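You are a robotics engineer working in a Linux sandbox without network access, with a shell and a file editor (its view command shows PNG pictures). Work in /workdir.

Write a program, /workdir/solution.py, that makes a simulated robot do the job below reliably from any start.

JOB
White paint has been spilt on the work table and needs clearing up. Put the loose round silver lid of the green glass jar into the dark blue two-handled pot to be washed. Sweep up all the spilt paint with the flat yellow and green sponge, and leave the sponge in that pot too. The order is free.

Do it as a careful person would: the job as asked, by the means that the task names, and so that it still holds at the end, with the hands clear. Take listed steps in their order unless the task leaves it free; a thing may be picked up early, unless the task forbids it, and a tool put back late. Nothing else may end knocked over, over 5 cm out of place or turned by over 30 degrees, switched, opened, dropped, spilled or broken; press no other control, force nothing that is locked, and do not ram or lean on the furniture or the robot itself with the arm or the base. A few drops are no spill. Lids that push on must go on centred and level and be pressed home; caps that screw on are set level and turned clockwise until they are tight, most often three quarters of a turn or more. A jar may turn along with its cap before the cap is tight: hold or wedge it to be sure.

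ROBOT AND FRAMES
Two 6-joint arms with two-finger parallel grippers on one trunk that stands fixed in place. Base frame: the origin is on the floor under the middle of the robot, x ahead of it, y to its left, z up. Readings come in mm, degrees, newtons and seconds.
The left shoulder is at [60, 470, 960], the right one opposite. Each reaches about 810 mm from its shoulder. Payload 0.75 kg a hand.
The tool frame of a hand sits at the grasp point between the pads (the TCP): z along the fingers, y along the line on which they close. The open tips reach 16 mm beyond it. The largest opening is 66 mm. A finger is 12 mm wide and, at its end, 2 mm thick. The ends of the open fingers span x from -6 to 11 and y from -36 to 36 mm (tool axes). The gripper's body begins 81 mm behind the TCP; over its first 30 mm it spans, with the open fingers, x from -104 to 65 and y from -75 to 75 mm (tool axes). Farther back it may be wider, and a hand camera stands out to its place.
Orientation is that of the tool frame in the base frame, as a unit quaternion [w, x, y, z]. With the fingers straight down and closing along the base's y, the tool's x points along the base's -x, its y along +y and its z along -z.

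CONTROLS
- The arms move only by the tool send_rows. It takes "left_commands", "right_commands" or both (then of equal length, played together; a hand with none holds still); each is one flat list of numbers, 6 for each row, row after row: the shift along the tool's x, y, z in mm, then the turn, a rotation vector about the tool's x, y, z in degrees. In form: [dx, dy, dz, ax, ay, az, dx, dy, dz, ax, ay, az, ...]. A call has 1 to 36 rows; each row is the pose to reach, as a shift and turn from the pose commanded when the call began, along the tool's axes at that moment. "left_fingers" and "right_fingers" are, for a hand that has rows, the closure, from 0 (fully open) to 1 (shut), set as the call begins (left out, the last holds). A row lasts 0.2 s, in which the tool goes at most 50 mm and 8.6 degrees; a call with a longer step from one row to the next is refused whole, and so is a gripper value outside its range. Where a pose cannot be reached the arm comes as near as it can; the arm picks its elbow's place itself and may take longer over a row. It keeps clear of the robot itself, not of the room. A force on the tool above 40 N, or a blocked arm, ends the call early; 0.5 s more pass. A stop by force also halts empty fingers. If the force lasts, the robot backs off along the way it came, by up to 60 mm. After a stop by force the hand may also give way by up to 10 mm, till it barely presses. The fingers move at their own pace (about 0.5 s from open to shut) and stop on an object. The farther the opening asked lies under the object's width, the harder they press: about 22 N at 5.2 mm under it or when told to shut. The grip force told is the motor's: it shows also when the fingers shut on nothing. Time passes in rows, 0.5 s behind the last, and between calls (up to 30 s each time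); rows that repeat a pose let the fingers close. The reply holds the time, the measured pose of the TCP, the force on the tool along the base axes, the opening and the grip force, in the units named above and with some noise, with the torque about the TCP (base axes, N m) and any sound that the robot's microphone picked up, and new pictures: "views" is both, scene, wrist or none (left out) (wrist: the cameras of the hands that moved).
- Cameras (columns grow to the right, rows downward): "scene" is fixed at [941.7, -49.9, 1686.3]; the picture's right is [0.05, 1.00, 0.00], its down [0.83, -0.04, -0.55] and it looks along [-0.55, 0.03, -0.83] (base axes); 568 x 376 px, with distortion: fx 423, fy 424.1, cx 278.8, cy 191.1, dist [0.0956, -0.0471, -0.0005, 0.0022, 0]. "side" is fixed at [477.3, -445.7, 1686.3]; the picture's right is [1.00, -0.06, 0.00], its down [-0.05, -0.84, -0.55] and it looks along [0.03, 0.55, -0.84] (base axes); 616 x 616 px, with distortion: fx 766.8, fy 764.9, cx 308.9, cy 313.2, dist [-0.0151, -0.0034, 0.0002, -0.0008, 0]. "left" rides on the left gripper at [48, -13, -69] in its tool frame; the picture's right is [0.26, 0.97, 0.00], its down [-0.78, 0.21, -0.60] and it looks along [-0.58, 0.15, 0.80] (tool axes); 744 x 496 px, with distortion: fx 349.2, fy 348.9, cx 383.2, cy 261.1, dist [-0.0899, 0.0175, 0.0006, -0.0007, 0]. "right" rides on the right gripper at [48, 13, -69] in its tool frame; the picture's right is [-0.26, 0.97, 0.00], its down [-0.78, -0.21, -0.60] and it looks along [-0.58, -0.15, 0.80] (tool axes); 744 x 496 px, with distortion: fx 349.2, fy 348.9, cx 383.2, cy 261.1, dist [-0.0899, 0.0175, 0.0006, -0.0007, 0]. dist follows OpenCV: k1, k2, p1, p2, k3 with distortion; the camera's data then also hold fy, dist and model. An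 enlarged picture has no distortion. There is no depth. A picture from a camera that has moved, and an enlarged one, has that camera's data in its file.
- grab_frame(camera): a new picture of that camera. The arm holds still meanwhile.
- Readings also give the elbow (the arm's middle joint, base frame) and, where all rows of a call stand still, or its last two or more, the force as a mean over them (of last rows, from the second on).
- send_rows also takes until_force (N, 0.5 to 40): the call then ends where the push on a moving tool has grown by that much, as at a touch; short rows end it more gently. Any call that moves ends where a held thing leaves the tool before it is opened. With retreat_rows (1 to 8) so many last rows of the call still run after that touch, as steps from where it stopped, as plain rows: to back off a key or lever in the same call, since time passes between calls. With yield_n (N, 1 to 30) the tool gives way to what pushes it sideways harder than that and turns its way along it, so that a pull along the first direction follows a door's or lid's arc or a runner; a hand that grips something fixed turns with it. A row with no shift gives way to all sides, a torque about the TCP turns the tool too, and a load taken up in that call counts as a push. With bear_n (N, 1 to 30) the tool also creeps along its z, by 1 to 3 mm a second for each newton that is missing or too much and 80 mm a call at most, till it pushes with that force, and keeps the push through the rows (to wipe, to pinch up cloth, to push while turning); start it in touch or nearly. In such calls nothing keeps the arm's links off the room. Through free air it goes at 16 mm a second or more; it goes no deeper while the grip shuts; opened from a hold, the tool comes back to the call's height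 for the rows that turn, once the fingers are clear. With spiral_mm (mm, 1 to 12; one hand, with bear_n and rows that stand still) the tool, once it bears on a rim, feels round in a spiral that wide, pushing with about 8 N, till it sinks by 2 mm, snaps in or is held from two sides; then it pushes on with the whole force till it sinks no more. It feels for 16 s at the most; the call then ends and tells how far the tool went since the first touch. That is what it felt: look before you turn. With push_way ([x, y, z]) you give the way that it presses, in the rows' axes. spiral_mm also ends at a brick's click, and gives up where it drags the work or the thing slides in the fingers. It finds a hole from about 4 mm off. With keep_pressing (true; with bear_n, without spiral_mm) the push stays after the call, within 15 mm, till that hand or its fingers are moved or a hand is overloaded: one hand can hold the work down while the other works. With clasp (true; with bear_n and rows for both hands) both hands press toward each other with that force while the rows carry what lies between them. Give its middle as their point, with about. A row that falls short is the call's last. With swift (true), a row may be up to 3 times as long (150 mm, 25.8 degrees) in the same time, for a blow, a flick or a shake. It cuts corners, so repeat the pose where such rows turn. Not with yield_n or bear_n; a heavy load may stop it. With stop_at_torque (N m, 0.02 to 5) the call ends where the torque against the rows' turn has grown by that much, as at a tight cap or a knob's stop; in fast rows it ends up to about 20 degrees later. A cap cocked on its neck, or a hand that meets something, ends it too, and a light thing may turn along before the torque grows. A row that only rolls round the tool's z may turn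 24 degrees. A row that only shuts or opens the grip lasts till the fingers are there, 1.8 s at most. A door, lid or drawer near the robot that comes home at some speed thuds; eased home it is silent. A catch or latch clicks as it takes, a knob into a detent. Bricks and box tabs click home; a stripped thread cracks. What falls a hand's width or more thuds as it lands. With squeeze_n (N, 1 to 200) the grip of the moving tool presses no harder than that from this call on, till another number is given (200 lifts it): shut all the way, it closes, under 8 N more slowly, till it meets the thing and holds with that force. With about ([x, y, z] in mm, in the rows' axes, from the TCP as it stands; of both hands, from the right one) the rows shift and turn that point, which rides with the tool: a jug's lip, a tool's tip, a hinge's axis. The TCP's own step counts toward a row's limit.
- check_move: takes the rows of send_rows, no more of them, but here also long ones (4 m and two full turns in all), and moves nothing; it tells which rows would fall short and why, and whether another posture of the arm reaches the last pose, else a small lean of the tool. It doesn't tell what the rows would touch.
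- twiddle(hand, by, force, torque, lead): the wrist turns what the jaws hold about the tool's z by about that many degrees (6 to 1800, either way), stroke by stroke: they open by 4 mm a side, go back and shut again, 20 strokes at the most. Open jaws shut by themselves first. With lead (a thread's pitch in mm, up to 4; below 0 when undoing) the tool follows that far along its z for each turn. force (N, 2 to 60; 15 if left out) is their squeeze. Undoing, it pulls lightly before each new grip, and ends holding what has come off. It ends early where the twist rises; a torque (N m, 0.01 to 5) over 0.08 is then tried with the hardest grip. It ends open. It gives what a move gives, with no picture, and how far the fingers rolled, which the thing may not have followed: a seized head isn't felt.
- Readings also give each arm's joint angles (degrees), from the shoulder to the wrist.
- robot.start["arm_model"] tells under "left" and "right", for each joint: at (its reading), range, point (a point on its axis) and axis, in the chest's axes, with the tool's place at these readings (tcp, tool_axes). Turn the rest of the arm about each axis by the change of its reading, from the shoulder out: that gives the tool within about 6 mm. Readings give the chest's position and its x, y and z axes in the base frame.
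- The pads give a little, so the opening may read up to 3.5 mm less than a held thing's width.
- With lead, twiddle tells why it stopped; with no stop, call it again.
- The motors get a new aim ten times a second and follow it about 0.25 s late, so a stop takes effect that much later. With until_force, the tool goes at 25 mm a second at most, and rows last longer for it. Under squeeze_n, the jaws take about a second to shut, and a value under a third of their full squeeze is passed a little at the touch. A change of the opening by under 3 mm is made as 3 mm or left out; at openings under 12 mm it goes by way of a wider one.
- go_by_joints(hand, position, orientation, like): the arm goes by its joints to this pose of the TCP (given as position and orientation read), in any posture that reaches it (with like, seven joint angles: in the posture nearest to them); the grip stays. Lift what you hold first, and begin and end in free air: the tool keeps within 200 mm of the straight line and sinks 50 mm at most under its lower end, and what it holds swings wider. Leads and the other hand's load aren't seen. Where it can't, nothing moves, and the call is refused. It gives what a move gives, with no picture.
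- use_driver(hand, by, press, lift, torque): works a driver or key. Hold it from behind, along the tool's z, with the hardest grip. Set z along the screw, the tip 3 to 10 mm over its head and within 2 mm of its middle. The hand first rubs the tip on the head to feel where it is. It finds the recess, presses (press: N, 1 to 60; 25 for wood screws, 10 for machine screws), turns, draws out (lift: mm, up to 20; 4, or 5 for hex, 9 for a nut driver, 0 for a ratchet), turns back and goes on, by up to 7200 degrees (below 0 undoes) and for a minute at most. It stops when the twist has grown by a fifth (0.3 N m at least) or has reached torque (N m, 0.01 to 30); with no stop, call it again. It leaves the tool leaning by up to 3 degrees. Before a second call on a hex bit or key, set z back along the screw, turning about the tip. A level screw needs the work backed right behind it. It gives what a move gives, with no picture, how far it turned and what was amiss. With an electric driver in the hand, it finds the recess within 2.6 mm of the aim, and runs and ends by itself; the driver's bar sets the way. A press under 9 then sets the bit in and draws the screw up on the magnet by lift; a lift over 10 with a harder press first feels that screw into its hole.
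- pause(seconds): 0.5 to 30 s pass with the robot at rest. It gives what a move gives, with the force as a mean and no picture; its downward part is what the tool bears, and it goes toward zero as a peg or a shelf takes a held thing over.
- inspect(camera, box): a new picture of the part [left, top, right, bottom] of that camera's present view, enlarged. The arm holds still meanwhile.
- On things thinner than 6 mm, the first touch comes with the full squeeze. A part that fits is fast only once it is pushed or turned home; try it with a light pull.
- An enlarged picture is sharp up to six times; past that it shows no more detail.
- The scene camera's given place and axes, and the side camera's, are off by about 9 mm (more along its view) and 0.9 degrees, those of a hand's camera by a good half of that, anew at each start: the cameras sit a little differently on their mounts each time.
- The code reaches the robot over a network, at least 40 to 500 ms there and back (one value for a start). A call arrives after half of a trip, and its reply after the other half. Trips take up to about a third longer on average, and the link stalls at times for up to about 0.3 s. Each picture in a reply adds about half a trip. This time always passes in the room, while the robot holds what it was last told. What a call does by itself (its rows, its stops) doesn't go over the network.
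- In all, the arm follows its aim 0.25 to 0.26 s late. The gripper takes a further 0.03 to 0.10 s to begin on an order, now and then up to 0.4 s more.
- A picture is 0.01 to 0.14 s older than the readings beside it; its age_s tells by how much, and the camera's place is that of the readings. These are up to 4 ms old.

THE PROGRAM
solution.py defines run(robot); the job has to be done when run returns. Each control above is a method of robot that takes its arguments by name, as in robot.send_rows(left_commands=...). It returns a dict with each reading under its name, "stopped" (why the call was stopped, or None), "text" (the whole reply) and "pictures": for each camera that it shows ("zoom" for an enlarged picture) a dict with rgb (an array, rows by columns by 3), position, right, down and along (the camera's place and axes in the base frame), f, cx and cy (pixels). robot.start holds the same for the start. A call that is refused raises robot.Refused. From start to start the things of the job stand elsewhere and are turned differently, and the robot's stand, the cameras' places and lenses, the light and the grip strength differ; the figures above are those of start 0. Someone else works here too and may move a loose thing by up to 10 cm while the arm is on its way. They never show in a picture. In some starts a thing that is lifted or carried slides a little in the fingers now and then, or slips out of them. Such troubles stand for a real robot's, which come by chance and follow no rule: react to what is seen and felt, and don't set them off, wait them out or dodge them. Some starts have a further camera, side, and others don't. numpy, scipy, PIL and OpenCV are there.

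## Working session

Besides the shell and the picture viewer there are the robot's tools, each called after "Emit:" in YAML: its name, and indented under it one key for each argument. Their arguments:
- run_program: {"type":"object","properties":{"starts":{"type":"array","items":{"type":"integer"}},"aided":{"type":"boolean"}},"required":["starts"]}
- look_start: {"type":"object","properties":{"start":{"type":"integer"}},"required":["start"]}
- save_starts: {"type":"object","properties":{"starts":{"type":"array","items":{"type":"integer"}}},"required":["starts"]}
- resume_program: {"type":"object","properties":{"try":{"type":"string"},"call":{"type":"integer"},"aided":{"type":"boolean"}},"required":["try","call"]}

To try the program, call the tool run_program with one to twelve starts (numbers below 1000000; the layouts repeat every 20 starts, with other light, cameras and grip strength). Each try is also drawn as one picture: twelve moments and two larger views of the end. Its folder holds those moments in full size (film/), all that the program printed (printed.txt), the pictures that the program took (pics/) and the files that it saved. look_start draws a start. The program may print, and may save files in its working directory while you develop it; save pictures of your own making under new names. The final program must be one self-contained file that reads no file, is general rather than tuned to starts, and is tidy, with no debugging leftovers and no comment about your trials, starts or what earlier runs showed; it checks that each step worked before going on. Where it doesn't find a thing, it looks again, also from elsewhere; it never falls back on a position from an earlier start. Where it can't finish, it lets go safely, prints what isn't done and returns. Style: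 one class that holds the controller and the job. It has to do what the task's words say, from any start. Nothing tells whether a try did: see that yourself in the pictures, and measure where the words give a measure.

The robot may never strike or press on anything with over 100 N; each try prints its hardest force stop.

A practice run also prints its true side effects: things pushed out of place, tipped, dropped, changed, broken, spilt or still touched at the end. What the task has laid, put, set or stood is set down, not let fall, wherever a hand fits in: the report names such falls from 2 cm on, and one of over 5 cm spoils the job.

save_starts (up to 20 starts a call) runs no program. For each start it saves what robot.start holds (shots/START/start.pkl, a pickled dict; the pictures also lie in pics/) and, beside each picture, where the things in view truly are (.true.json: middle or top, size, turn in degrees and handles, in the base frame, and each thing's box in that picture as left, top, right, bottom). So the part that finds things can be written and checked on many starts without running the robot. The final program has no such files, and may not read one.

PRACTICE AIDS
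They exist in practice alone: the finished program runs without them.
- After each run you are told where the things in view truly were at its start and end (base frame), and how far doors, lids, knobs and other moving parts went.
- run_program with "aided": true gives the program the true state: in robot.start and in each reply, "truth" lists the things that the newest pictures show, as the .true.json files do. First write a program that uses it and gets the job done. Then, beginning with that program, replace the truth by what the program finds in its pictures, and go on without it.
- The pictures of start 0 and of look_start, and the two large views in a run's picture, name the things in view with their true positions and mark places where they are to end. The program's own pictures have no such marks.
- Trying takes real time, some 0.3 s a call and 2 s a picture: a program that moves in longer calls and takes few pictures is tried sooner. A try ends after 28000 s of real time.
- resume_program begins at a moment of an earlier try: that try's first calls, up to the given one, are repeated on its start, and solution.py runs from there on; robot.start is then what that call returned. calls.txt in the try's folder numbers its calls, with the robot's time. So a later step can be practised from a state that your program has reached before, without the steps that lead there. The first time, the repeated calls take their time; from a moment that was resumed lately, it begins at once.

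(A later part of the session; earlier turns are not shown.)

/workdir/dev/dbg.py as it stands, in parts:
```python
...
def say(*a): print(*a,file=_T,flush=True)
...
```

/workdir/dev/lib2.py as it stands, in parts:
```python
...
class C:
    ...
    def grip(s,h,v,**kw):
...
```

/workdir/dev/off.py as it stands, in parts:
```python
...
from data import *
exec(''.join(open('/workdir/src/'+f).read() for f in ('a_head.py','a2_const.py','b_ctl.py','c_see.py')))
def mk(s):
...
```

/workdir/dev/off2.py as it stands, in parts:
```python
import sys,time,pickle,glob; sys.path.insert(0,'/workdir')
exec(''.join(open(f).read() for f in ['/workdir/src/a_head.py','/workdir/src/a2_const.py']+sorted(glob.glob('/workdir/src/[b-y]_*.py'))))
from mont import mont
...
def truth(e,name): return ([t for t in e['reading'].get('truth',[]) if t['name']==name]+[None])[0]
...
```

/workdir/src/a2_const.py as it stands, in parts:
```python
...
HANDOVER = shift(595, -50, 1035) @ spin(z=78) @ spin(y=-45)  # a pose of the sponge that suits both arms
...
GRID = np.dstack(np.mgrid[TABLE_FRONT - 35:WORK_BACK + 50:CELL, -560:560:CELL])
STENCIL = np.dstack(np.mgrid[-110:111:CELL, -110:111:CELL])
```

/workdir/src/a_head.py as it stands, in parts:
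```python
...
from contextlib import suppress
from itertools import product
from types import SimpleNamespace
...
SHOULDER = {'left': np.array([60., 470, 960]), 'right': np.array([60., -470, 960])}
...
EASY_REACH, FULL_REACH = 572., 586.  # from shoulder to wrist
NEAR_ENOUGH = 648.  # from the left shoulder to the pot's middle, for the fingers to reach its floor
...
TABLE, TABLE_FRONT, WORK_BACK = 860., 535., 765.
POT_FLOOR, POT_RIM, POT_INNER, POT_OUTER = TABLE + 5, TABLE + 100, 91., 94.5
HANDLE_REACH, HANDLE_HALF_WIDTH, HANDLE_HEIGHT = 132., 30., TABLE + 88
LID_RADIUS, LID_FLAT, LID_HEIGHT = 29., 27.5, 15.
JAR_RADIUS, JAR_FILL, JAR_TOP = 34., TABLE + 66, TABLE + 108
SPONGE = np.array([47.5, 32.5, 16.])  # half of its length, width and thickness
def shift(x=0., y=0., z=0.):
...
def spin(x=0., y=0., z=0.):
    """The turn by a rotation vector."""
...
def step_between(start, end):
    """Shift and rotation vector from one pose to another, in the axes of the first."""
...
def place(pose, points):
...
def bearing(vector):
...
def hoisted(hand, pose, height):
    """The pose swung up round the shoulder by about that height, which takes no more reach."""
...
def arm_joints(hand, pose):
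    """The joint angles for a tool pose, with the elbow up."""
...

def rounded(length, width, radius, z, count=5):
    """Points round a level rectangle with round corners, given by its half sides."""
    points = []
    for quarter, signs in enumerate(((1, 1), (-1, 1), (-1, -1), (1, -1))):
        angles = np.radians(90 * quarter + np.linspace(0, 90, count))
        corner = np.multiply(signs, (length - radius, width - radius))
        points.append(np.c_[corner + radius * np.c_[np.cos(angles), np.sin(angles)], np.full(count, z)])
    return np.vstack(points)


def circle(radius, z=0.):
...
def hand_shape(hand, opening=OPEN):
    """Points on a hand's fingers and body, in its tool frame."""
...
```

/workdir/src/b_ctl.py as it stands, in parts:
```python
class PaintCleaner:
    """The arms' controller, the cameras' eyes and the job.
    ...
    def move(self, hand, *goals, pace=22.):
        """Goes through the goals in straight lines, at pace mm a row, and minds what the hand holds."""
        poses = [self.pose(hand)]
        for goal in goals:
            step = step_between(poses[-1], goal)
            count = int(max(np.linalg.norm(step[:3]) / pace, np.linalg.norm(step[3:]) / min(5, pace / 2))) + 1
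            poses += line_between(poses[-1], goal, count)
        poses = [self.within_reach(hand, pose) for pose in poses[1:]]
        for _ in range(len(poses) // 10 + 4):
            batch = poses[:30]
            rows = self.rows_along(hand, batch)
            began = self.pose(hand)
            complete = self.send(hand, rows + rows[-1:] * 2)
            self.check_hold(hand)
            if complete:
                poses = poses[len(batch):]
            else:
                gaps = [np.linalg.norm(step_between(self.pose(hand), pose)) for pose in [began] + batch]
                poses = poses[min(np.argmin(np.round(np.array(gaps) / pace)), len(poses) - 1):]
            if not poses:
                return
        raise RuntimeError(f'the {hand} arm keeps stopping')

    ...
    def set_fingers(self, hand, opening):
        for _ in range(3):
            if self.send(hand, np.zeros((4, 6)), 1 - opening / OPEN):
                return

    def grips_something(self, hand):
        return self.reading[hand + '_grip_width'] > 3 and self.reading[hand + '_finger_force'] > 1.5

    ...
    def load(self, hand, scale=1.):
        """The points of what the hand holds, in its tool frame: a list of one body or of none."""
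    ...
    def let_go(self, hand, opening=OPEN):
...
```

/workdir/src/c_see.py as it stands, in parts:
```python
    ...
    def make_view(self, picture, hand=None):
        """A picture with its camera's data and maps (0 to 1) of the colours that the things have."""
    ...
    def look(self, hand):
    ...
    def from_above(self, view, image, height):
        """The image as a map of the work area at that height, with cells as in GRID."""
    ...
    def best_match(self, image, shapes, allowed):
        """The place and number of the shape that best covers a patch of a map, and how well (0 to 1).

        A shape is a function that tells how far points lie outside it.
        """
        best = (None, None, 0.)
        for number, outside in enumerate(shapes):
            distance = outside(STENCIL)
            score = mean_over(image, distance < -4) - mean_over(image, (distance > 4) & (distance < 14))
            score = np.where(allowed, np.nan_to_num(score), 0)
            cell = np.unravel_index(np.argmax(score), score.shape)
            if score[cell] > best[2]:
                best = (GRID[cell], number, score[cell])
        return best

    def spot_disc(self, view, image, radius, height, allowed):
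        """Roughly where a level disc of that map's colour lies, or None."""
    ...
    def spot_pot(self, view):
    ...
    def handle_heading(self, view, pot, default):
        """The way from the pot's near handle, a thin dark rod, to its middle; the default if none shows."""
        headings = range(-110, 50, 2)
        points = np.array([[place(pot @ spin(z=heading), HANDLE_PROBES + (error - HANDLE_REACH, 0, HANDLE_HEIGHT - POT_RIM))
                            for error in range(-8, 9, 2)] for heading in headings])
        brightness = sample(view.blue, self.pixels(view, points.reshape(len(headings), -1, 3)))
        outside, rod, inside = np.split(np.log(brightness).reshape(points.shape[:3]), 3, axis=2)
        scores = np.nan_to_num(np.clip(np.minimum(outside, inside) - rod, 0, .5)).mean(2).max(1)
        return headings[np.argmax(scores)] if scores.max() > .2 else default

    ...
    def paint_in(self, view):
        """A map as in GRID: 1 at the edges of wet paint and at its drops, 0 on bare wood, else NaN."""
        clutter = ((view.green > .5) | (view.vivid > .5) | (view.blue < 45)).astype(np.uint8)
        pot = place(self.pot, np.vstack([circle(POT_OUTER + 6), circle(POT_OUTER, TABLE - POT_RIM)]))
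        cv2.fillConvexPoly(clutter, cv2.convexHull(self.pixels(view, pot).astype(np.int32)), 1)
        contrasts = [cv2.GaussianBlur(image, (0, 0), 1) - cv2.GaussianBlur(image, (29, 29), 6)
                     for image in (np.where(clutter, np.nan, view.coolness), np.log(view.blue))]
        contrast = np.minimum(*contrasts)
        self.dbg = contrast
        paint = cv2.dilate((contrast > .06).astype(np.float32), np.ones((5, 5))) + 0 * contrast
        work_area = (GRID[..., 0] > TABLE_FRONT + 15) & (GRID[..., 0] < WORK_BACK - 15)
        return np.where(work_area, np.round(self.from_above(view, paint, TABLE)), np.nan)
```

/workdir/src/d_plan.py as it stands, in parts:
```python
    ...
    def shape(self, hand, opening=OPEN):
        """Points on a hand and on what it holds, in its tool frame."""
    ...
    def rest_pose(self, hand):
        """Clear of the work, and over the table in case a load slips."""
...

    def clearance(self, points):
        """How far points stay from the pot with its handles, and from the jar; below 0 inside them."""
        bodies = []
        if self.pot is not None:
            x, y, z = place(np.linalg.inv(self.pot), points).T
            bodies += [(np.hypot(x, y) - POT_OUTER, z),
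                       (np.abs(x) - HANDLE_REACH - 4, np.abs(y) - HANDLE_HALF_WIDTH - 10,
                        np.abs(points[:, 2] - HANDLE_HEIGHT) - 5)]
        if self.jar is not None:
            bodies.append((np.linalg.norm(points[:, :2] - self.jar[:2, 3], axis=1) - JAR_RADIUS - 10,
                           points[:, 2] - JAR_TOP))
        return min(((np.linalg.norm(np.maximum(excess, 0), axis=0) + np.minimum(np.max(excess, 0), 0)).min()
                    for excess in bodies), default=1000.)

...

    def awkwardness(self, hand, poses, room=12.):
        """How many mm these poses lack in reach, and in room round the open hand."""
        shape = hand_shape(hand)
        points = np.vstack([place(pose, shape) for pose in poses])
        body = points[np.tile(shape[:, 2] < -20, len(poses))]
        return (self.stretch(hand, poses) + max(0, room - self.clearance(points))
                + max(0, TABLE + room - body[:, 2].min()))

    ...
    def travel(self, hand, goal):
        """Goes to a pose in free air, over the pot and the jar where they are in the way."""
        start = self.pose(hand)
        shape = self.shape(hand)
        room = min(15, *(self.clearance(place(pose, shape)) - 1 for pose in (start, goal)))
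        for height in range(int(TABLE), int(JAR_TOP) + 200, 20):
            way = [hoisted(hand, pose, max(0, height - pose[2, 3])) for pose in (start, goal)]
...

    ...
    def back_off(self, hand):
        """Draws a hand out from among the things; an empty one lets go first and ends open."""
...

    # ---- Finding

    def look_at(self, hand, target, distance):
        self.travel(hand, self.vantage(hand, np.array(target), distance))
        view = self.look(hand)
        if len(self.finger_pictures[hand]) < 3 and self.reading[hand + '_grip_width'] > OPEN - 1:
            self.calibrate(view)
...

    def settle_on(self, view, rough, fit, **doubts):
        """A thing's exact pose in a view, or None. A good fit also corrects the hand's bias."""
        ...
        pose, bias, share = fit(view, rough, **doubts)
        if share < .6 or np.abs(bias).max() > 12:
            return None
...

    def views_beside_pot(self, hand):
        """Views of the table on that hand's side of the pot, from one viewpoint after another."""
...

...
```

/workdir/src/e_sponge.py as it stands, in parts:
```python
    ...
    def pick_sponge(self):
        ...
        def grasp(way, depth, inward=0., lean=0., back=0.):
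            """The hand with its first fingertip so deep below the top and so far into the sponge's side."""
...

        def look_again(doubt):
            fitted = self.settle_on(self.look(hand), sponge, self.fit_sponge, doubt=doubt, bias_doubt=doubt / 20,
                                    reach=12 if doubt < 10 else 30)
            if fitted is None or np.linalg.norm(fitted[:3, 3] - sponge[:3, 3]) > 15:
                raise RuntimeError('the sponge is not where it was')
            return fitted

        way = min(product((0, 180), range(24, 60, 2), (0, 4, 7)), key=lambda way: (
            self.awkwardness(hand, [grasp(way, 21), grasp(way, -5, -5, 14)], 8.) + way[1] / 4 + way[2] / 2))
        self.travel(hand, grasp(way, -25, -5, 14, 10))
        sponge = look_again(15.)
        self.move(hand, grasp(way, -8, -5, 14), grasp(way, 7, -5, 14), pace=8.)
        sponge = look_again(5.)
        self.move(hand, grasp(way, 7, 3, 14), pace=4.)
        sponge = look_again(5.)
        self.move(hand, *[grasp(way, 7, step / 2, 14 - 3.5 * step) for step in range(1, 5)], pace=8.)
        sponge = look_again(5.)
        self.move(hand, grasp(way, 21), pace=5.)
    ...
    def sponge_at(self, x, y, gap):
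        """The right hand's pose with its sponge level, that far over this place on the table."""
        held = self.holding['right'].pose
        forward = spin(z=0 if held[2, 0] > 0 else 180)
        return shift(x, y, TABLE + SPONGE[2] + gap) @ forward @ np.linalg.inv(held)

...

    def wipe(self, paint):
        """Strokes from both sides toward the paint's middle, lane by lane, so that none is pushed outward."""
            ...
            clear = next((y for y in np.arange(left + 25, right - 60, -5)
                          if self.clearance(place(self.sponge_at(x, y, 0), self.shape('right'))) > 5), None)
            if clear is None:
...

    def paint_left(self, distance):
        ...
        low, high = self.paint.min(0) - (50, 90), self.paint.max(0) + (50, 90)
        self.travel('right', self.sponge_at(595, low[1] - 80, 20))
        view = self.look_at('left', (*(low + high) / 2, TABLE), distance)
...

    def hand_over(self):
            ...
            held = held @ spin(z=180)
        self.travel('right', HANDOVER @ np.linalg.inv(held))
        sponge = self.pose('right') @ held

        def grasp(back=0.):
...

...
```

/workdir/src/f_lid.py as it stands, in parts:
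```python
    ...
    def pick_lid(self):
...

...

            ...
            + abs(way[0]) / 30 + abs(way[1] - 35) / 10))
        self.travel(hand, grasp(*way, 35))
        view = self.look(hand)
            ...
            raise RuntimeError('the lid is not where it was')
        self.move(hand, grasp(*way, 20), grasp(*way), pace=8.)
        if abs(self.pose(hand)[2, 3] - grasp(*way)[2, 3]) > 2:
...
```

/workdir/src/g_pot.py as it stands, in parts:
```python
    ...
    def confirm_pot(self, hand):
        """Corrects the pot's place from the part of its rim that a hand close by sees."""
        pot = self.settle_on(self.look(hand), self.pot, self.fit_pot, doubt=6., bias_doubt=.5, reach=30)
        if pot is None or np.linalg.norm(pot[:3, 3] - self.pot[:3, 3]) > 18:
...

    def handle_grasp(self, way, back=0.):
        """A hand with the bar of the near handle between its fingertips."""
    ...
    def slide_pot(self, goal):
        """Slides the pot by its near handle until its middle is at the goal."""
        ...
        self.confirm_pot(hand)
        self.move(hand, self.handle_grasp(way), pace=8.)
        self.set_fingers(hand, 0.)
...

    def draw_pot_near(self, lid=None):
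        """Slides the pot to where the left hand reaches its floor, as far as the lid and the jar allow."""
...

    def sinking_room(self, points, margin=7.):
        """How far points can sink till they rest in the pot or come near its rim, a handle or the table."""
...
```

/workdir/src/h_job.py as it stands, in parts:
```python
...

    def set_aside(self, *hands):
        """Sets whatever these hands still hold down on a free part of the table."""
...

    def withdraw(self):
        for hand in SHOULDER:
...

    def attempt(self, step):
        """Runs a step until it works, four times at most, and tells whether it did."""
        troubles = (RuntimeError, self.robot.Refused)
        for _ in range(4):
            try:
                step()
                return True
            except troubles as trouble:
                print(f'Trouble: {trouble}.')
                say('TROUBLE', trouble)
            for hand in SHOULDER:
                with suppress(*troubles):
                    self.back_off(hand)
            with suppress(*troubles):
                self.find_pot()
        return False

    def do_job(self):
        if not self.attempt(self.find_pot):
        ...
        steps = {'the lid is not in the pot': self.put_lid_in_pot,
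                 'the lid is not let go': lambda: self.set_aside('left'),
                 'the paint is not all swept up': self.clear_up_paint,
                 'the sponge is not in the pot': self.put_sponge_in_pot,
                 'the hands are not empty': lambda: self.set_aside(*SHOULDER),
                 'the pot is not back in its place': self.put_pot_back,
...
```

View /workdir/view/a.png

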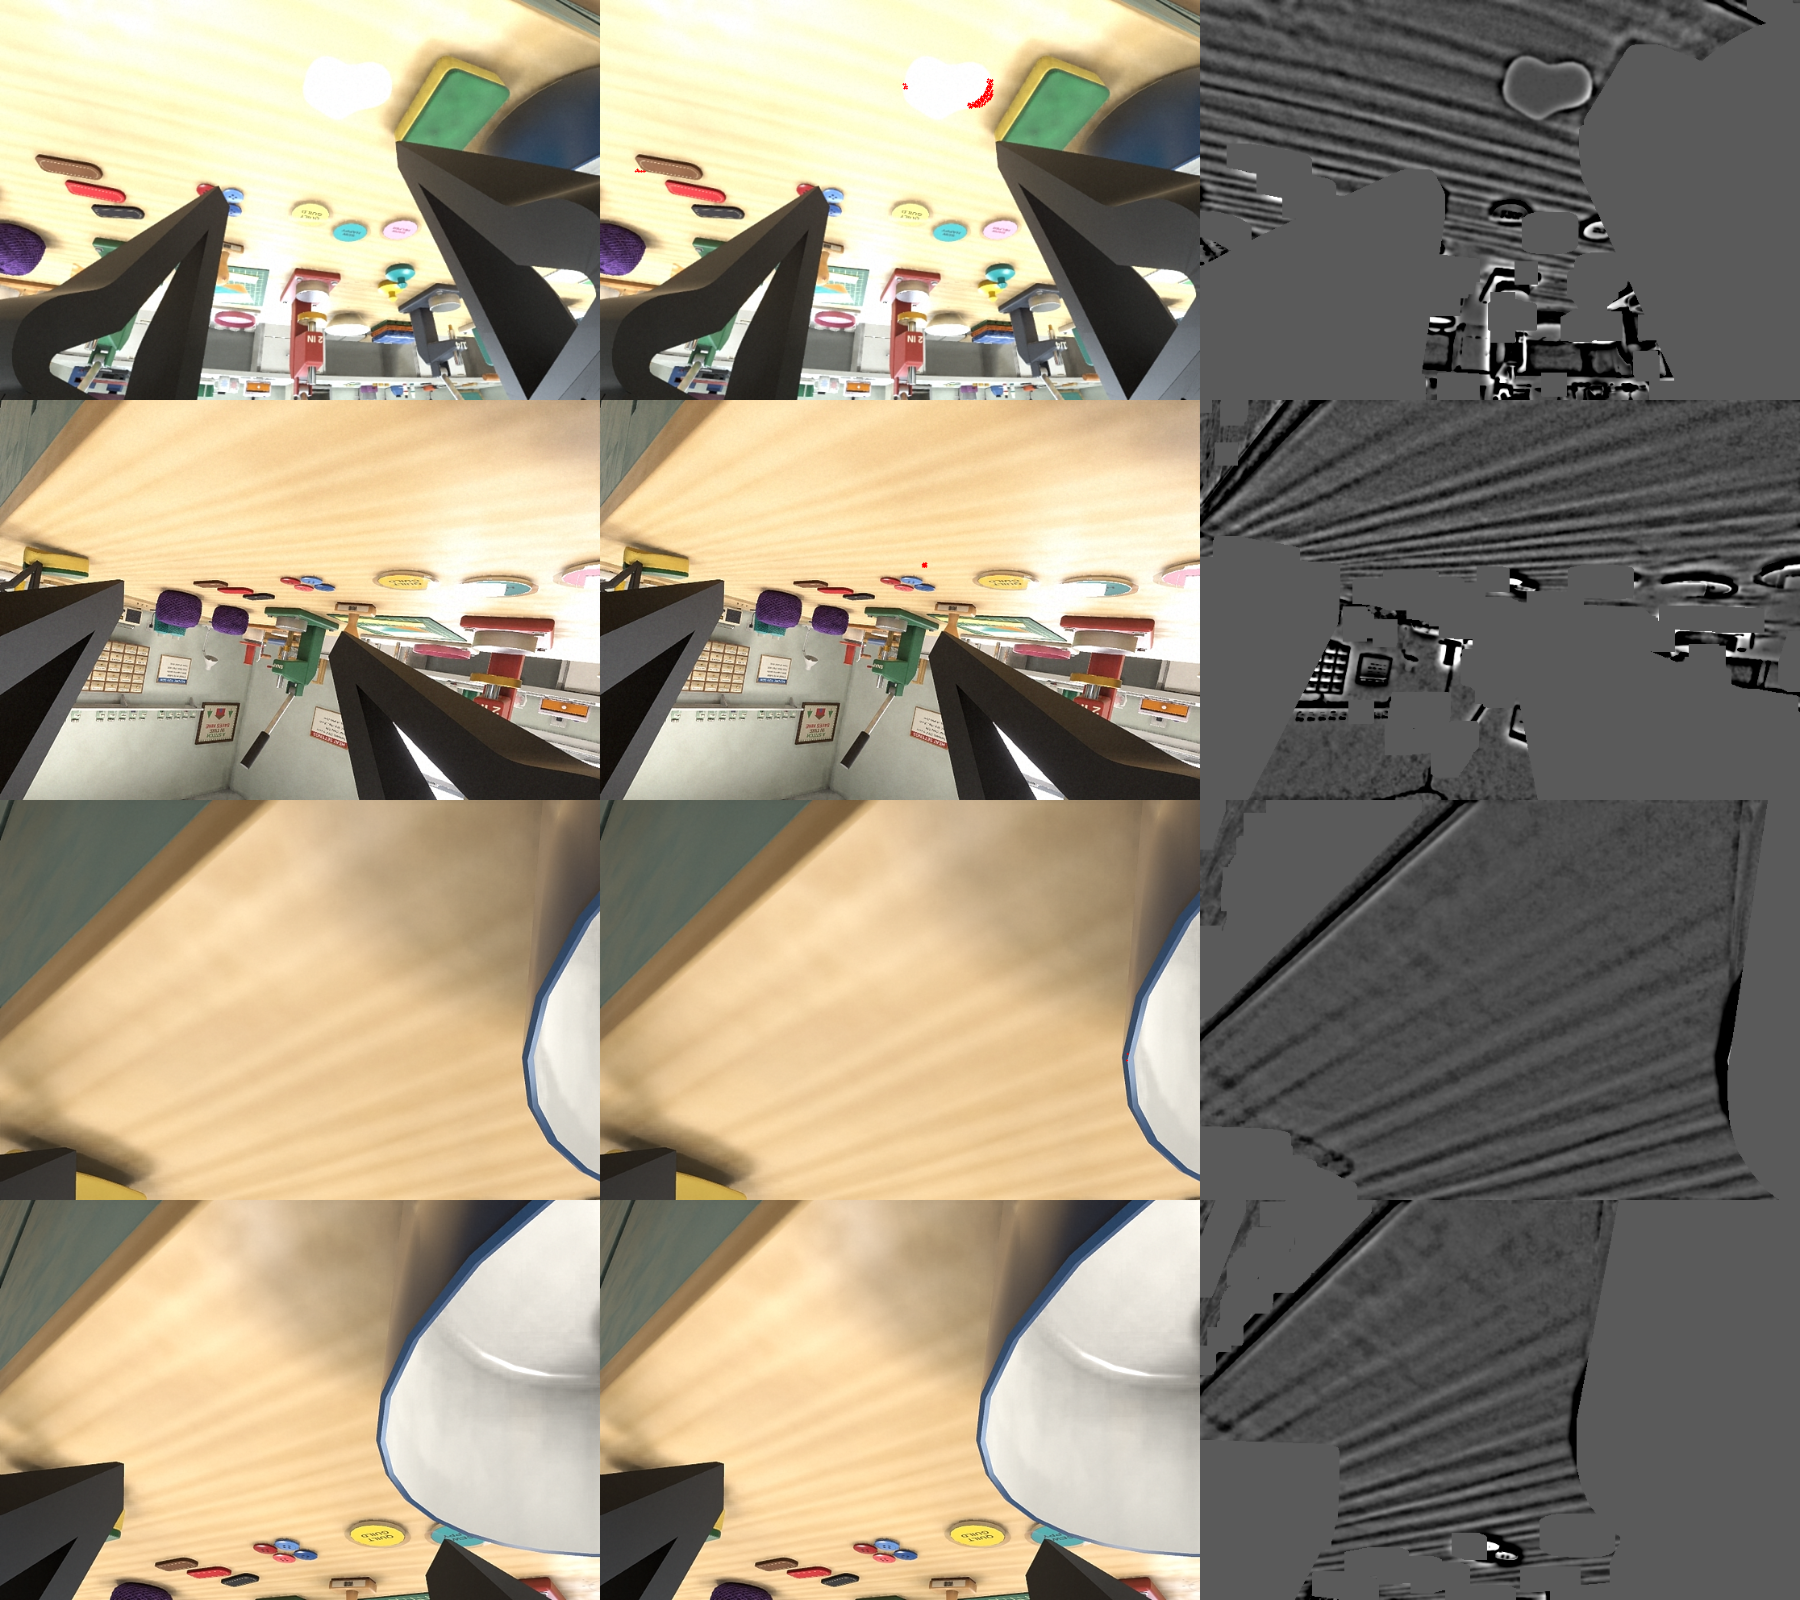

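View /workdir/view/b.png

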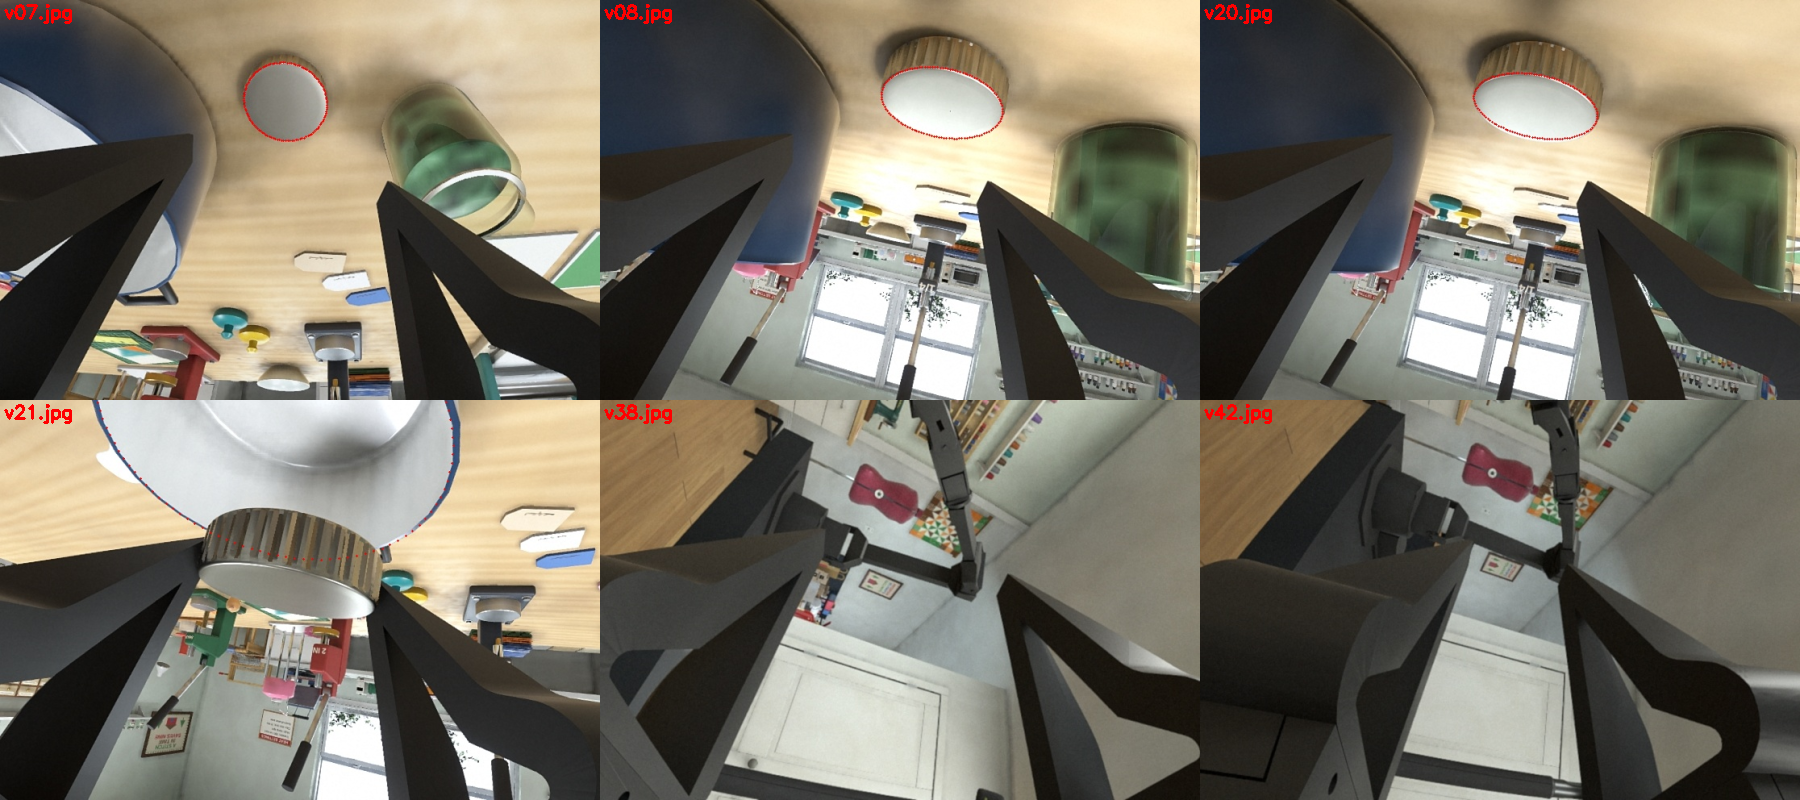

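```bash
cd /workdir; sed -n 119,140p runs/021_start21/dbg.txt | cut -c1-250; sed -n 168,190p runs/021_start21/dbg.txt | cut -c1-250; python3 - <<'E'
from dev.off2 import *
l=load('021_start28')
for k in (1,4,5,7,8,20,21,22,23,24,25,26,27,28):
    e=l[k]; t=truth(e,'enamel dye pot'); u=truth(e,'jar lid'); print(k,e['hand'],t and t['centre'],u and u['centre'],e['pot'][:2,3],e['reading'][e['hand']+'_joint angles'] if e['hand'] else '')
E
```

```text
paint cover 1.00 0
drops 0 [ 572. -248.] [ 642. -146.]
  256 r send None w 36.9 3.2 right hand out of reach, approached as far as the arm can: row 3 (row 3: joint 6 at its end (1 is at the shoul
  256 r to [ 591.  -91. 1026.  -79.   76.  164.] e [ -30.9 -293.1 -104.2] 88.0 Fz 4.9 w 36.9 3.2
  265 l send None w 66.0 0.0 left hand out of reach, approached as far as the arm can: row 2 (row 2: joint 6 at its end (1 is at the should
  265 l to [ 680. -294.  899.  140.   -0.   90.] e [-216.   216.4   87.5] 26.0 Fz -3.4 w 66.0 0.0
TROUBLE the sponge is not clearly seen in the right hand
  267 l send 66 w 66.0 0.0
  268 l send None w 66.0 0.1 left hand out of reach, approached as far as the arm can: row 3 (row 3: joint 6 at its end (1 is at the should
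  268 l to [478. -35. 998. 160.  15.  91.] e [-11.8 -36.8 -11.9] 1.4 Fz -6.9 w 66.0 0.1
  270 l send 66 w 66.0 0.0
  274 r to [ 520. -388.  998.  -14.   64.   20.] e [ 0.3 -0.9  0.6] 0.4 Fz -5.2 w 36.9 3.0
  275 l send None w 66.0 0.1 left hand out of reach, approached as far as the arm can: row 3 (row 3: joint 6 at its end (1 is at the should the left wrist leant on something, up to 5 N
  275 l send None w 66.0 0.1 left hand out of reach, approached as far as the arm can: row 3 (row 3: joint 6 at its end (1 is at the should the left wrist leant on something, up to 5 N
  275 l to [ 485.  142. 1071.  -39.   16.   -0.] e [ -17.5 -210.3  -86.4] 141.1 Fz -6.7 w 66.0 0.1
  276 r send None w 36.9 3.1 right hand out of reach, approached as far as the arm can: row 3 (row 3: joint 6 at its end (1 is at the shoul
  276 r to [ 591.  -91. 1026.  -79.   76.  164.] e [ -69.  -286.6  -27.2] 83.0 Fz 1.0 w 36.9 3.1
  278 l send None w 66.0 0.0 left hand out of reach, approached as far as the arm can: row 5 (row 5: joint 6 at its end (1 is at the should the left wrist leant on something, up to 4 N
  278 l to [ 641. -283.  995.  142.   -4.   84.] e [-181.8  211.8    5.6] 26.2 Fz -0.3 w 66.0 0.0
TROUBLE the sponge is not clearly seen in the right hand
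  280 l send 66 w 66.0 0.1
  282 l send 66 w 66.0 0.1
  306 r send 66 w 65.8 0.1
  308 r send 66 w 65.8 0.1
  309 r send None w 65.8 0.1 right hand out of reach, approached as far as the arm can: row 5 (row 5: joint 6 at its end (1 is at the shoul
  309 r to [ 503. -382. 1008.   -3.   59.   12.] e [14.8  2.1 -6.1] 1.1 Fz -3.4 w 65.8 0.1
  311 r send 66 w 65.8 0.1
way left (20, -5, 90) [650.6  72.3]
  313 l send 34 w 34.0 0.0
  314 l send None w 34.0 0.0 left hand out of reach, approached as far as the arm can: row 3 (row 3: joint 6 at its end (1 is at the should
  314 l to [458. 105. 995. -92.   5.  20.] e [  -9.7 -173.2   40.9] 117.2 Fz -2.3 w 34.0 0.0
      fit v42 [607.  104.6 960.    0.    0.    0. ] d [0. 0. 0.] bias [-1.5 -0.3  1.6] q 0.00
TROUBLE the pot is not where it was
  318 l send 59 w 58.9 0.0
  320 l send 66 w 66.0 0.1
  321 r send 66 w 65.8 0.0
  323 r send 66 w 65.8 0.0
  324 l send None w 66.0 0.1 left hand out of reach, approached as far as the arm can: row 4 (row 4: joint 6 at its end (1 is at the should
  324 l send None w 66.0 0.1 left hand out of reach, approached as far as the arm can: row 4 (row 4: joint 6 at its end (1 is at the should
  324 l to [ 485.  142. 1071.  -39.   16.   -0.] e [ -35.4 -202.6  -22.6] 146.0 Fz -1.7 w 66.0 0.1
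way left (20, -5, 90) [650.6  72.3]
  327 l send 34 w 34.0 0.0
  333 l to [458. 105. 995. -92.   5.  20.] e [-1.   1.1  1.3] 0.5 Fz -6.8 w 34.0 0.1
      fit v43 [606.4 101.7 960.    0.    0.    0. ] d [-0.6 -3.   0. ] bias [-1.8  1.   1.5] q 0.80
  337 l to [473.  98. 953. -92.   5.  20.] e [-0.3 -1.1  0.4] 0.3 Fz 6.7 w 34.0 0.1
1 left [639.0, 71.0, 910.0] [590.0, 230.0, 867.0] [634.  72.] [38.4, 26.4, 0.0, 54.4, 0.8, 75.8, -1.4]
4 left [639.0, 71.0, 910.0] [590.0, 230.0, 867.0] [634.4  73.3] [42.5, 35.5, 0.0, 51.0, 1.1, 75.5, -46.0]
5 left [592.0, 76.0, 910.0] [590.0, 230.0, 867.0] [590.   83.3] [39.4, 24.5, 0.0, 53.8, 5.8, 84.1, -1.7]
7 left [592.0, 76.0, 910.0] [590.0, 230.0, 867.0] [587.2  76.6] [22.0, 34.2, 0.0, 51.7, 4.4, 84.6, -2.0]
8 left [592.0, 76.0, 910.0] [590.0, 230.0, 867.0] [587.2  76.6] [27.1, 18.3, 0.0, 102.4, -21.3, 16.5, 32.6]
20 left [592.0, 76.0, 910.0] [590.0, 230.0, 867.0] [587.   76.4] [26.7, 18.8, 0.0, 102.6, -21.7, 15.6, 32.4]
21 left [590.0, 47.0, 910.0] [557.0, 90.0, 1037.0] [587.   76.4] [35.7, 27.7, 0.0, 60.6, 3.8, 53.1, -1.1]
22 right [590.0, 47.0, 910.0] [579.0, 291.0, 1043.0] [587.   76.4] [50.5, 32.4, 0.0, 50.1, 1.2, 63.9, -1.5]
23 right [590.0, 47.0, 910.0] [578.0, 291.0, 1044.0] [587.5  41.3] [48.5, 28.8, 0.0, 53.2, 3.0, 67.2, -1.8]
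24 right [590.0, 47.0, 910.0] [578.0, 291.0, 1045.0] [588.3  40.7] [55.9, 24.4, 0.0, 80.3, -20.2, 34.3, -35.7]
25 right [594.0, 102.0, 910.0] [578.0, 292.0, 1049.0] [590.   96.3] [51.3, 31.0, 0.0, 54.9, 3.6, 56.8, -2.1]
26 left [594.0, 102.0, 910.0] [562.0, 106.0, 1036.0] [593.2  94.3] [34.7, 25.0, 0.0, 66.3, 2.3, 48.2, -0.7]
27 left [594.0, 102.0, 910.0] [629.0, 68.0, 874.0] [591.8 108.7] [33.6, 50.6, 0.0, 51.1, 3.6, 39.8, -2.1]
28 left [594.0, 102.0, 910.0] [629.0, 68.0, 871.0] [591.8 108.7] [33.6, 50.6, 0.0, 51.1, 3.6, 39.9, -2.1]
```

```bash
cd /workdir; ls shots/0 shots/0/pics; python3 - <<'E'
import json,glob
for s in range(20):
    t={}
    for f in glob.glob('shots/%d/pics/*.true.json'%s):
        d=json.load(open(f)); d=d if isinstance(d,list) else d.get('things',d)
        for x in d: t[x['name']]=x
    if s==0: print(t['sponge'])
    print(s,*[(n[:6],t[n].get('centre',t[n].get('middle'))[:2],t[n].get('yaw',t[n].get('turn'))) for n in ('sponge','enamel dye pot','jar lid','pigment jar') if n in t])
E
```

```text
shots/0:
pics
start.pkl

shots/0/pics:
000_left.json
000_left.png
000_left.true.json
000_right.json
000_right.png
000_right.true.json
000_scene.json
000_scene.png
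000_scene.true.json
000_side.json
000_side.png
000_side.true.json
{'name': 'sponge', 'centre': [600.0, -140.0, 876.0], 'corners': [[555.0, -110.0, 889.0], [555.0, -170.0, 863.0], [645.0, -170.0, 863.0], [645.0, -110.0, 863.0]], 'top_z': 892.0}
0 ('sponge', [600.0, -140.0], None) ('enamel', [611.0, 17.0], 174.0) ('jar li', [590.0, 180.0], 90.0)
1 ('sponge', [632.0, -85.0], None) ('enamel', [655.0, 70.0], -180.0) ('jar li', [590.0, 230.0], 90.0)
2 ('sponge', [600.0, -90.0], None) ('enamel', [643.0, 54.0], 1.0) ('jar li', [590.0, 230.0], 90.0)
3 ('sponge', [586.0, -32.0], None) ('enamel', [655.0, 120.0], -180.0) ('jar li', [590.0, 280.0], 90.0)
4 ('sponge', [600.0, -90.0], None) ('enamel', [636.0, 70.0], 2.0) ('jar li', [590.0, 230.0], 90.0)
5 ('sponge', [600.0, -90.0], None) ('enamel', [655.0, 70.0], -180.0) ('jar li', [590.0, 230.0], 90.0)
6 ('sponge', [638.0, -85.0], None) ('enamel', [655.0, 70.0], -180.0) ('jar li', [590.0, 230.0], 90.0)
7 ('sponge', [600.0, -90.0], None) ('enamel', [682.0, 67.0], -178.0) ('jar li', [590.0, 230.0], 90.0)
8 ('sponge', [600.0, -90.0], None) ('enamel', [639.0, 71.0], -174.0) ('jar li', [590.0, 230.0], 90.0)
9 ('sponge', [642.0, -82.0], None) ('enamel', [655.0, 70.0], -180.0) ('jar li', [590.0, 230.0], 90.0)
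10 ('sponge', [641.0, -144.0], None) ('enamel', [634.0, 4.0], 0.0) ('jar li', [590.0, 180.0], 90.0)
11 ('sponge', [600.0, -90.0], None) ('enamel', [655.0, 70.0], -180.0) ('jar li', [590.0, 230.0], 90.0)
12 ('sponge', [595.0, -82.0], None) ('enamel', [644.0, 73.0], -4.0) ('jar li', [590.0, 230.0], 90.0)
13 ('sponge', [661.0, -83.0], None) ('enamel', [655.0, 70.0], -180.0) ('jar li', [590.0, 230.0], 90.0)
14 ('sponge', [573.0, -84.0], None) ('enamel', [655.0, 70.0], -180.0) ('jar li', [590.0, 230.0], 90.0)
15 ('sponge', [613.0, -88.0], None) ('enamel', [655.0, 70.0], -180.0) ('jar li', [590.0, 230.0], 90.0)
16 ('sponge', [594.0, -79.0], None) ('enamel', [655.0, 70.0], -180.0) ('jar li', [590.0, 230.0], 90.0)
17 ('sponge', [600.0, -90.0], None) ('enamel', [655.0, 70.0], -180.0) ('jar li', [590.0, 230.0], 90.0)
18 ('sponge', [600.0, -90.0], None) ('enamel', [655.0, 70.0], -180.0) ('jar li', [590.0, 230.0], 90.0)
19 ('sponge', [600.0, -90.0], None) ('enamel', [668.0, 73.0], -7.0) ('jar li', [590.0, 230.0], 90.0)
```

```bash
cd /workdir; python3 - <<'E'
from dev.ed import *
# arrival check
sub('b_ctl.py','''            if complete:
                poses = poses[len(batch):]
''','''            if complete:
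                if np.linalg.norm(step_between(self.pose(hand), batch[-1])) > 40:
                    raise RuntimeError(f'the {hand} arm does not get there')
                poses = poses[len(batch):]
''')
sub('a_head.py','''def rounded(''','''def outside(*excesses):
    """How far points stay from a body, given by how far each lies beyond each of its bounds."""
    return (np.linalg.norm(np.maximum(excesses, 0), axis=0) + np.minimum(np.max(excesses, 0), 0)).min()


def pot_clearance(pot, points):
    x, y, z = place(np.linalg.inv(pot), points).T
    return min(outside(np.hypot(x, y) - POT_OUTER, z),
               outside(abs(x) - HANDLE_REACH - 4, abs(y) - HANDLE_HALF_WIDTH - 10, abs(z + POT_RIM - HANDLE_HEIGHT) - 5))


def rounded(''')
cut('d_plan.py','    def clearance','    def awkwardness','''    def over_table(self, hand, y, gap):
        """The hand turned as at rest, with the lowest point of its load that far over the table."""
        pose = self.rest_pose(hand)
        return shift(20, y - pose[1, 3], TABLE + gap - place(pose, self.shape(hand))[:, 2].min()) @ pose

    def clearance(self, points):
        """How far points stay from the pot with its handles, and from the jar; below 0 inside them."""
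        room = 1000. if self.pot is None else pot_clearance(self.pot, points)
        if self.jar is None:
            return room
        from_jar = np.linalg.norm(points[:, :2] - self.jar[:2, 3], axis=1)
        return min(room, outside(from_jar - JAR_RADIUS - 10, points[:, 2] - JAR_TOP))

    def stretch(self, hand, poses):
        """A cost for poses that all but straighten the elbow or the wrist."""
        reach = max(self.reach(hand, pose) for pose in poses)
        bend = min(arm_joints(hand, pose)[4] for pose in poses)
        return max(0, reach - EASY_REACH) / 2 + max(0, reach - FULL_REACH) * 5 + max(0, 22 - bend) / 2

''')
sub('d_plan.py','room = min(15,','room = min(25,')
sub('d_plan.py','''    # ---- Finding
''','''    def unwind(self, hand):
        """Brings an arm back into its usual posture if its wrist has folded over."""
        *_, twist, bend, _ = self.reading[hand + '_joint angles']
        if bend < 0 or abs(twist) > 100:
            pose = self.rest_pose(hand)
            self.reading = self.robot.go_by_joints(
                hand=hand, position=pose[:3, 3].tolist(), like=np.insert(arm_joints(hand, pose), 2, 0).tolist(),
                orientation=np.roll(Rotation.from_matrix(pose[:3, :3]).as_quat(), 1).tolist())

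    # ---- Finding
''')
sub('d_plan.py','''        view = self.look(hand)
        if len(self''','''        self.bias[hand] = np.r_[0, 0, self.bias[hand][2:]]
        view = self.look(hand)
        if len(self''')
sub('d_plan.py','np.abs(bias).max() > 12','np.abs(bias[2:]).max() > 12')
sub('d_plan.py','''    def views_beside_pot''','''    def home_in(self, hand, name, known, fit, spot=None, **doubts):
        """Looks closely at a thing that was found, and puts a small shift down to the hand's readings."""
        view = self.look(hand)
        seen = self.settle_on(view, spot(view) if spot else known, fit, **doubts)
        if seen is None or np.linalg.norm(seen[:3, 3] - known[:3, 3]) > 28:
            raise RuntimeError(f'the {name} is not where it was')
        offset = known[:3, 3] - seen[:3, 3]
        self.bias[hand] = self.bias[hand] + np.r_[offset, 0, 0, 0]
        return shift(*offset) @ seen

    def views_beside_pot''')
cut('g_pot.py','''        pot = self.settle_on(self.look(hand), self.pot''','    def handle_grasp','''        self.home_in(hand, 'pot', self.pot, self.fit_pot, doubt=6., bias_doubt=.5, reach=30)

''')
sub('g_pot.py','''"""Corrects the pot's place from the part of its rim that a hand close by sees."""''','''"""Checks on the pot, by the part of its rim that a hand close by sees."""''')
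sub('g_pot.py',"self.move(hand, self.handle_grasp(way), pace=8.)","self.move(hand, self.handle_grasp(way, 35), self.handle_grasp(way), pace=8.)")
cut('g_pot.py','    def draw_pot_near','    def sinking_room','''    def draw_pot_near(self, lid=None, needed=None):
        """Slides the pot to where the left hand reaches its floor, as far as the lid and the jar allow.

        It also goes clear of the needed points, if there are any.
        """
        start = self.pot[:2, 3]
        neighbours = [(thing[:2, 3], POT_OUTER + room)
                      for thing, room in ((lid, LID_RADIUS + 25), (self.jar, JAR_RADIUS + 30)) if thing is not None]

        def cost(goal):
            way = np.linspace(start, goal, 8)[1:]
            crowding = sum(max(0, room - np.linalg.norm(way - thing, axis=1).min()) for thing, room in neighbours)
            lack = max(0, np.linalg.norm(goal - SHOULDER['left'][:2]) - NEAR_ENOUGH)
            if needed is not None:
                lack += 2 * max(0, 28 - pot_clearance(shift(*goal - start) @ self.pot, needed))
            return lack + 5 * crowding + np.linalg.norm(goal - start) / 4

        goals = product(np.arange(TABLE_FRONT + 55, WORK_BACK - 50, 8), start[1] + np.arange(0, 250, 5))
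        goal = min(np.array(list(goals)), key=cost)
        if cost(start) - cost(goal) > 12:
            self.slide_pot(goal)

''')
# lid
cut('f_lid.py','''        self.travel(hand, grasp(*way, 35))''','''        self.move(hand, grasp(*way, 20)''','''        for _ in range(3):
            self.travel(hand, grasp(*way, 35))
            self.home_in(hand, 'lid', lid, self.fit_lid, self.spot_lid, bias_doubt=.7)
            if np.linalg.norm(step_between(self.pose(hand), grasp(*way, 35))[:3]) < 8:
                break
''')
# sponge
cut('e_sponge.py','        def look_again','''        self.travel(hand, grasp(way, -25''','''        def look_again(doubt):
            return self.home_in(hand, 'sponge', sponge, self.fit_sponge, doubt=doubt, bias_doubt=doubt / 20,
                                reach=12 if doubt < 10 else 30)

        def poses(way):
            return [grasp(way, 21), grasp(way, -5, -5, 14)]

        ways = list(product((0, 180), range(24, 58, 2), (0, 4, 7)))
        way = min(ways, key=lambda way: self.stretch(hand, poses(way)) + way[1] / 4 + way[2] / 2)
        self.draw_pot_near(needed=np.vstack([place(pose, hand_shape(hand)) for pose in poses(way)]))
        way = min(ways, key=lambda way: self.awkwardness(hand, poses(way), 15.) + way[1] / 4 + way[2] / 2)
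        say('way', way, self.awkwardness(hand, poses(way), 15.), [self.clearance(place(pose, hand_shape(hand))) for pose in poses(way)])
''')
sub('e_sponge.py','''        sponge = look_again(5.)
        held = np.linalg.solve(self.pose(hand), sponge)
''','''        sponge = look_again(5.)
        if self.pose(hand)[2, 3] > grasp(way, 13)[2, 3]:
            raise RuntimeError('the fingers do not get down round the sponge')
        held = np.linalg.solve(self.pose(hand), sponge)
''')
cut('e_sponge.py','''        held = self.holding['right'].pose
        forward''','''    def wipe''','''        grip = np.linalg.inv(self.holding['right'].pose)
        return shift(x, y, TABLE + SPONGE[2] + gap) @ spin(z=-5 - bearing(grip[:3, 2])) @ grip

    def find_paint(self):
        """The cells of GRID that the paint covers."""
        allowed = (GRID[..., 1] < self.pot[1, 3] - POT_OUTER) & WORK_AREA
        for view in self.views_beside_pot('right'):
            middle = self.spot_disc(view, view.white, 32., TABLE, allowed)
            if middle is not None:
                near = np.linalg.norm(GRID - middle[:2, 3], axis=-1) < 60
                return GRID[near & allowed & (self.from_above(view, view.white, TABLE) > .5)]
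        raise RuntimeError('the paint is not to be seen')

''')
sub('e_sponge.py',"self.shape('right'))) > 5)","self.shape('right'))) > 15)")
sub('e_sponge.py',"self.sponge_at(595, low[1] - 80, 20)","self.over_table('right', low[1] - 80, 20)")
sub('e_sponge.py',"""        self.travel('right', HANDOVER""","""        self.travel('right', self.rest_pose('right'))
        self.travel('right', HANDOVER""")
sub('a2_const.py',"STENCIL =","WORK_AREA = (GRID[..., 0] > TABLE_FRONT + 15) & (GRID[..., 0] < WORK_BACK - 15)\nSTENCIL =")
sub('c_see.py',"""        work_area = (GRID[..., 0] > TABLE_FRONT + 15) & (GRID[..., 0] < WORK_BACK - 15)
        return np.where(work_area,""","""        return np.where(WORK_AREA,""")
sub('c_see.py',"circle(POT_OUTER + 6), circle(POT_OUTER, TABLE","circle(POT_OUTER + 20), circle(POT_OUTER + 15, TABLE")
sub('c_see.py',"""        outside, rod, inside = np""","""        beyond, rod, inside = np""")
sub('c_see.py',"np.minimum(outside, inside)","np.minimum(beyond, inside)")
sub('c_see.py',"""        for number, outside in enumerate(shapes):
            distance = outside(STENCIL)""","""        for number, shape in enumerate(shapes):
            distance = shape(STENCIL)""")
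cut('h_job.py','    def set_aside','    def withdraw','''    def set_aside(self, hand):
        """Sets whatever a hand still holds down on a free part of the table."""
        if not self.holding[hand]:
            return
        spots = [self.over_table(hand, self.rest_pose(hand)[1, 3] + y, 2) for y in (0, 40, -40, 80, -80, 120, -120)]
        spot = max(spots, key=lambda pose: min(30, self.clearance(place(pose, self.shape(hand)))))
        self.travel(hand, hoisted(hand, spot, 30))
        self.move(hand, spot, pace=6.)
        self.let_go(hand)
        self.back_off(hand)

''')
cut('h_job.py','    def attempt','    def do_job','''    def attempt(self, step):
        """Runs a step until it works, four times at most, and tells whether it did."""
        troubles = (RuntimeError, self.robot.Refused)
        remedies = [partial(remedy, hand) for remedy in (self.back_off, self.unwind) for hand in SHOULDER]
        remedies += [partial(self.set_aside, 'right'), self.find_pot]
        for _ in range(4):
            try:
                step()
                return True
            except troubles as trouble:
                print(f'Trouble: {trouble}.')
                say('TROUBLE', trouble)
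            for remedy in remedies:
                with suppress(*troubles):
                    remedy()
        return False

''')
sub('h_job.py',"lambda: self.set_aside('left')","partial(self.set_aside, 'left')")
sub('h_job.py',"'the hands are not empty': lambda: self.set_aside(*SHOULDER)","'the sponge is not let go': partial(self.set_aside, 'left')")
sub('a_head.py','from itertools','from functools import partial\nfrom itertools')
E
cat > dev/t_paint.py <<'E'
from dev.off2 import *
import os
def test(c,v,tag):
    allowed=(GRID[...,1]<c.pot[1,3]-POT_OUTER)&WORK_AREA
    ctr,_,sc=c.best_match(c.from_above(v,v.white,TABLE),[lambda p: np.linalg.norm(p,axis=-1)-32],allowed)
    near=np.linalg.norm(GRID-ctr,axis=-1)<60; P=GRID[near&allowed&(c.from_above(v,v.white,TABLE)>.5)]
    far=c.best_match(c.from_above(v,v.white,TABLE),[lambda p: np.linalg.norm(p,axis=-1)-32],allowed&(np.linalg.norm(GRID-ctr,axis=-1)>70))
    print(tag,ctr,'%.2f'%sc,P.min(0),P.max(0),'second %.2f'%far[2],far[0])
for r in sorted(glob.glob('runs/02*/log.pkl')):
    r=r.split('/')[1]; l=load(r)
    k=[i for i,e in enumerate(l) if e['hand']=='right' and e['reading']['right_position'][1]<-200]
    if k: test(*at(l[k[0]]),r)
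for s in range(20):
    S=pickle.load(open('shots/%d/start.pkl'%s,'rb')); c=PaintCleaner(SimpleNamespace(start=S)); v=c.make_view(S['pictures']['scene']); c.pot=c.spot_pot(v); test(c,v,s)
E
python3 -m dev.t_paint
```

```text
020_start30 [ 610. -248.] 0.78 [ 576. -282.] [ 642. -200.] second 0.33 [572. -98.]
021_start21 [ 608. -196.] 0.80 [ 574. -230.] [ 640. -146.] second 0.26 [ 576. -388.]
021_start23 [ 610. -160.] 0.78 [ 576. -194.] [ 640. -116.] second 0.23 [ 584. -398.]
021_start24 [ 694. -514.] 0.30 [ 640. -550.] [ 748. -456.] second 0.28 [ 594. -154.]
021_start25 [ 618. -200.] 0.80 [ 584. -234.] [ 652. -152.] second 0.23 [ 584. -398.]
021_start26 [ 610. -192.] 0.80 [ 576. -224.] [ 642. -140.] second 0.23 [ 552. -104.]
021_start28 [ 614. -198.] 0.81 [ 580. -232.] [ 646. -150.] second 0.17 [ 576. -388.]
0 [ 616. -234.] 0.79 [ 582. -264.] [ 648. -180.] second 0.12 [572. -64.]
1 [ 622. -192.] 0.75 [ 586. -224.] [ 654. -134.] second 0.35 [592. -40.]
2 [ 596. -192.] 0.77 [ 560. -224.] [ 628. -140.] second 0.09 [552. -36.]
3 [ 606. -152.] 0.74 [ 572. -186.] [638. -94.] second 0.32 [566.  -8.]
4 [ 590. -218.] 0.73 [ 554. -250.] [ 624. -162.] second 0.29 [552. -48.]
5 [ 630. -198.] 0.80 [ 598. -230.] [ 662. -148.] second 0.03 [ 748. -280.]
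6 [ 616. -182.] 0.79 [ 580. -214.] [ 648. -128.] second 0.06 [ 744. -100.]
7 [ 616. -200.] 0.65 [ 578. -232.] [ 650. -144.] second 0.32 [578. -30.]
8 [ 624. -188.] 0.79 [ 590. -220.] [ 656. -134.] second 0.33 [600. -42.]
9 [ 608. -172.] 0.48 [ 552. -230.] [ 666. -134.] second 0.22 [746. -86.]
10 [ 650. -252.] 0.77 [ 616. -284.] [ 684. -198.] second 0.14 [ 614. -122.]
11 [ 630. -204.] 0.75 [ 594. -236.] [ 662. -158.] second 0.34 [568. -60.]
12 [ 614. -202.] 0.76 [ 578. -234.] [ 646. -148.] second 0.03 [578. -26.]
13 [ 602. -212.] 0.76 [ 566. -242.] [ 634. -158.] second 0.11 [570. -40.]
14 [ 620. -188.] 0.78 [ 584. -220.] [ 652. -136.] second 0.02 [748. -74.]
15 [ 638. -192.] 0.80 [ 606. -226.] [ 670. -144.] second 0.07 [670. -32.]
16 [ 614. -214.] 0.70 [ 576. -246.] [ 644. -158.] second 0.32 [630. -52.]
17 [ 604. -206.] 0.76 [ 568. -238.] [ 636. -150.] second 0.33 [634. -42.]
18 [ 604. -204.] 0.76 [ 570. -238.] [ 638. -148.] second 0.33 [570. -60.]
19 [ 620. -204.] 0.78 [ 586. -238.] [ 652. -154.] second 0.05 [ 746. -264.]
```

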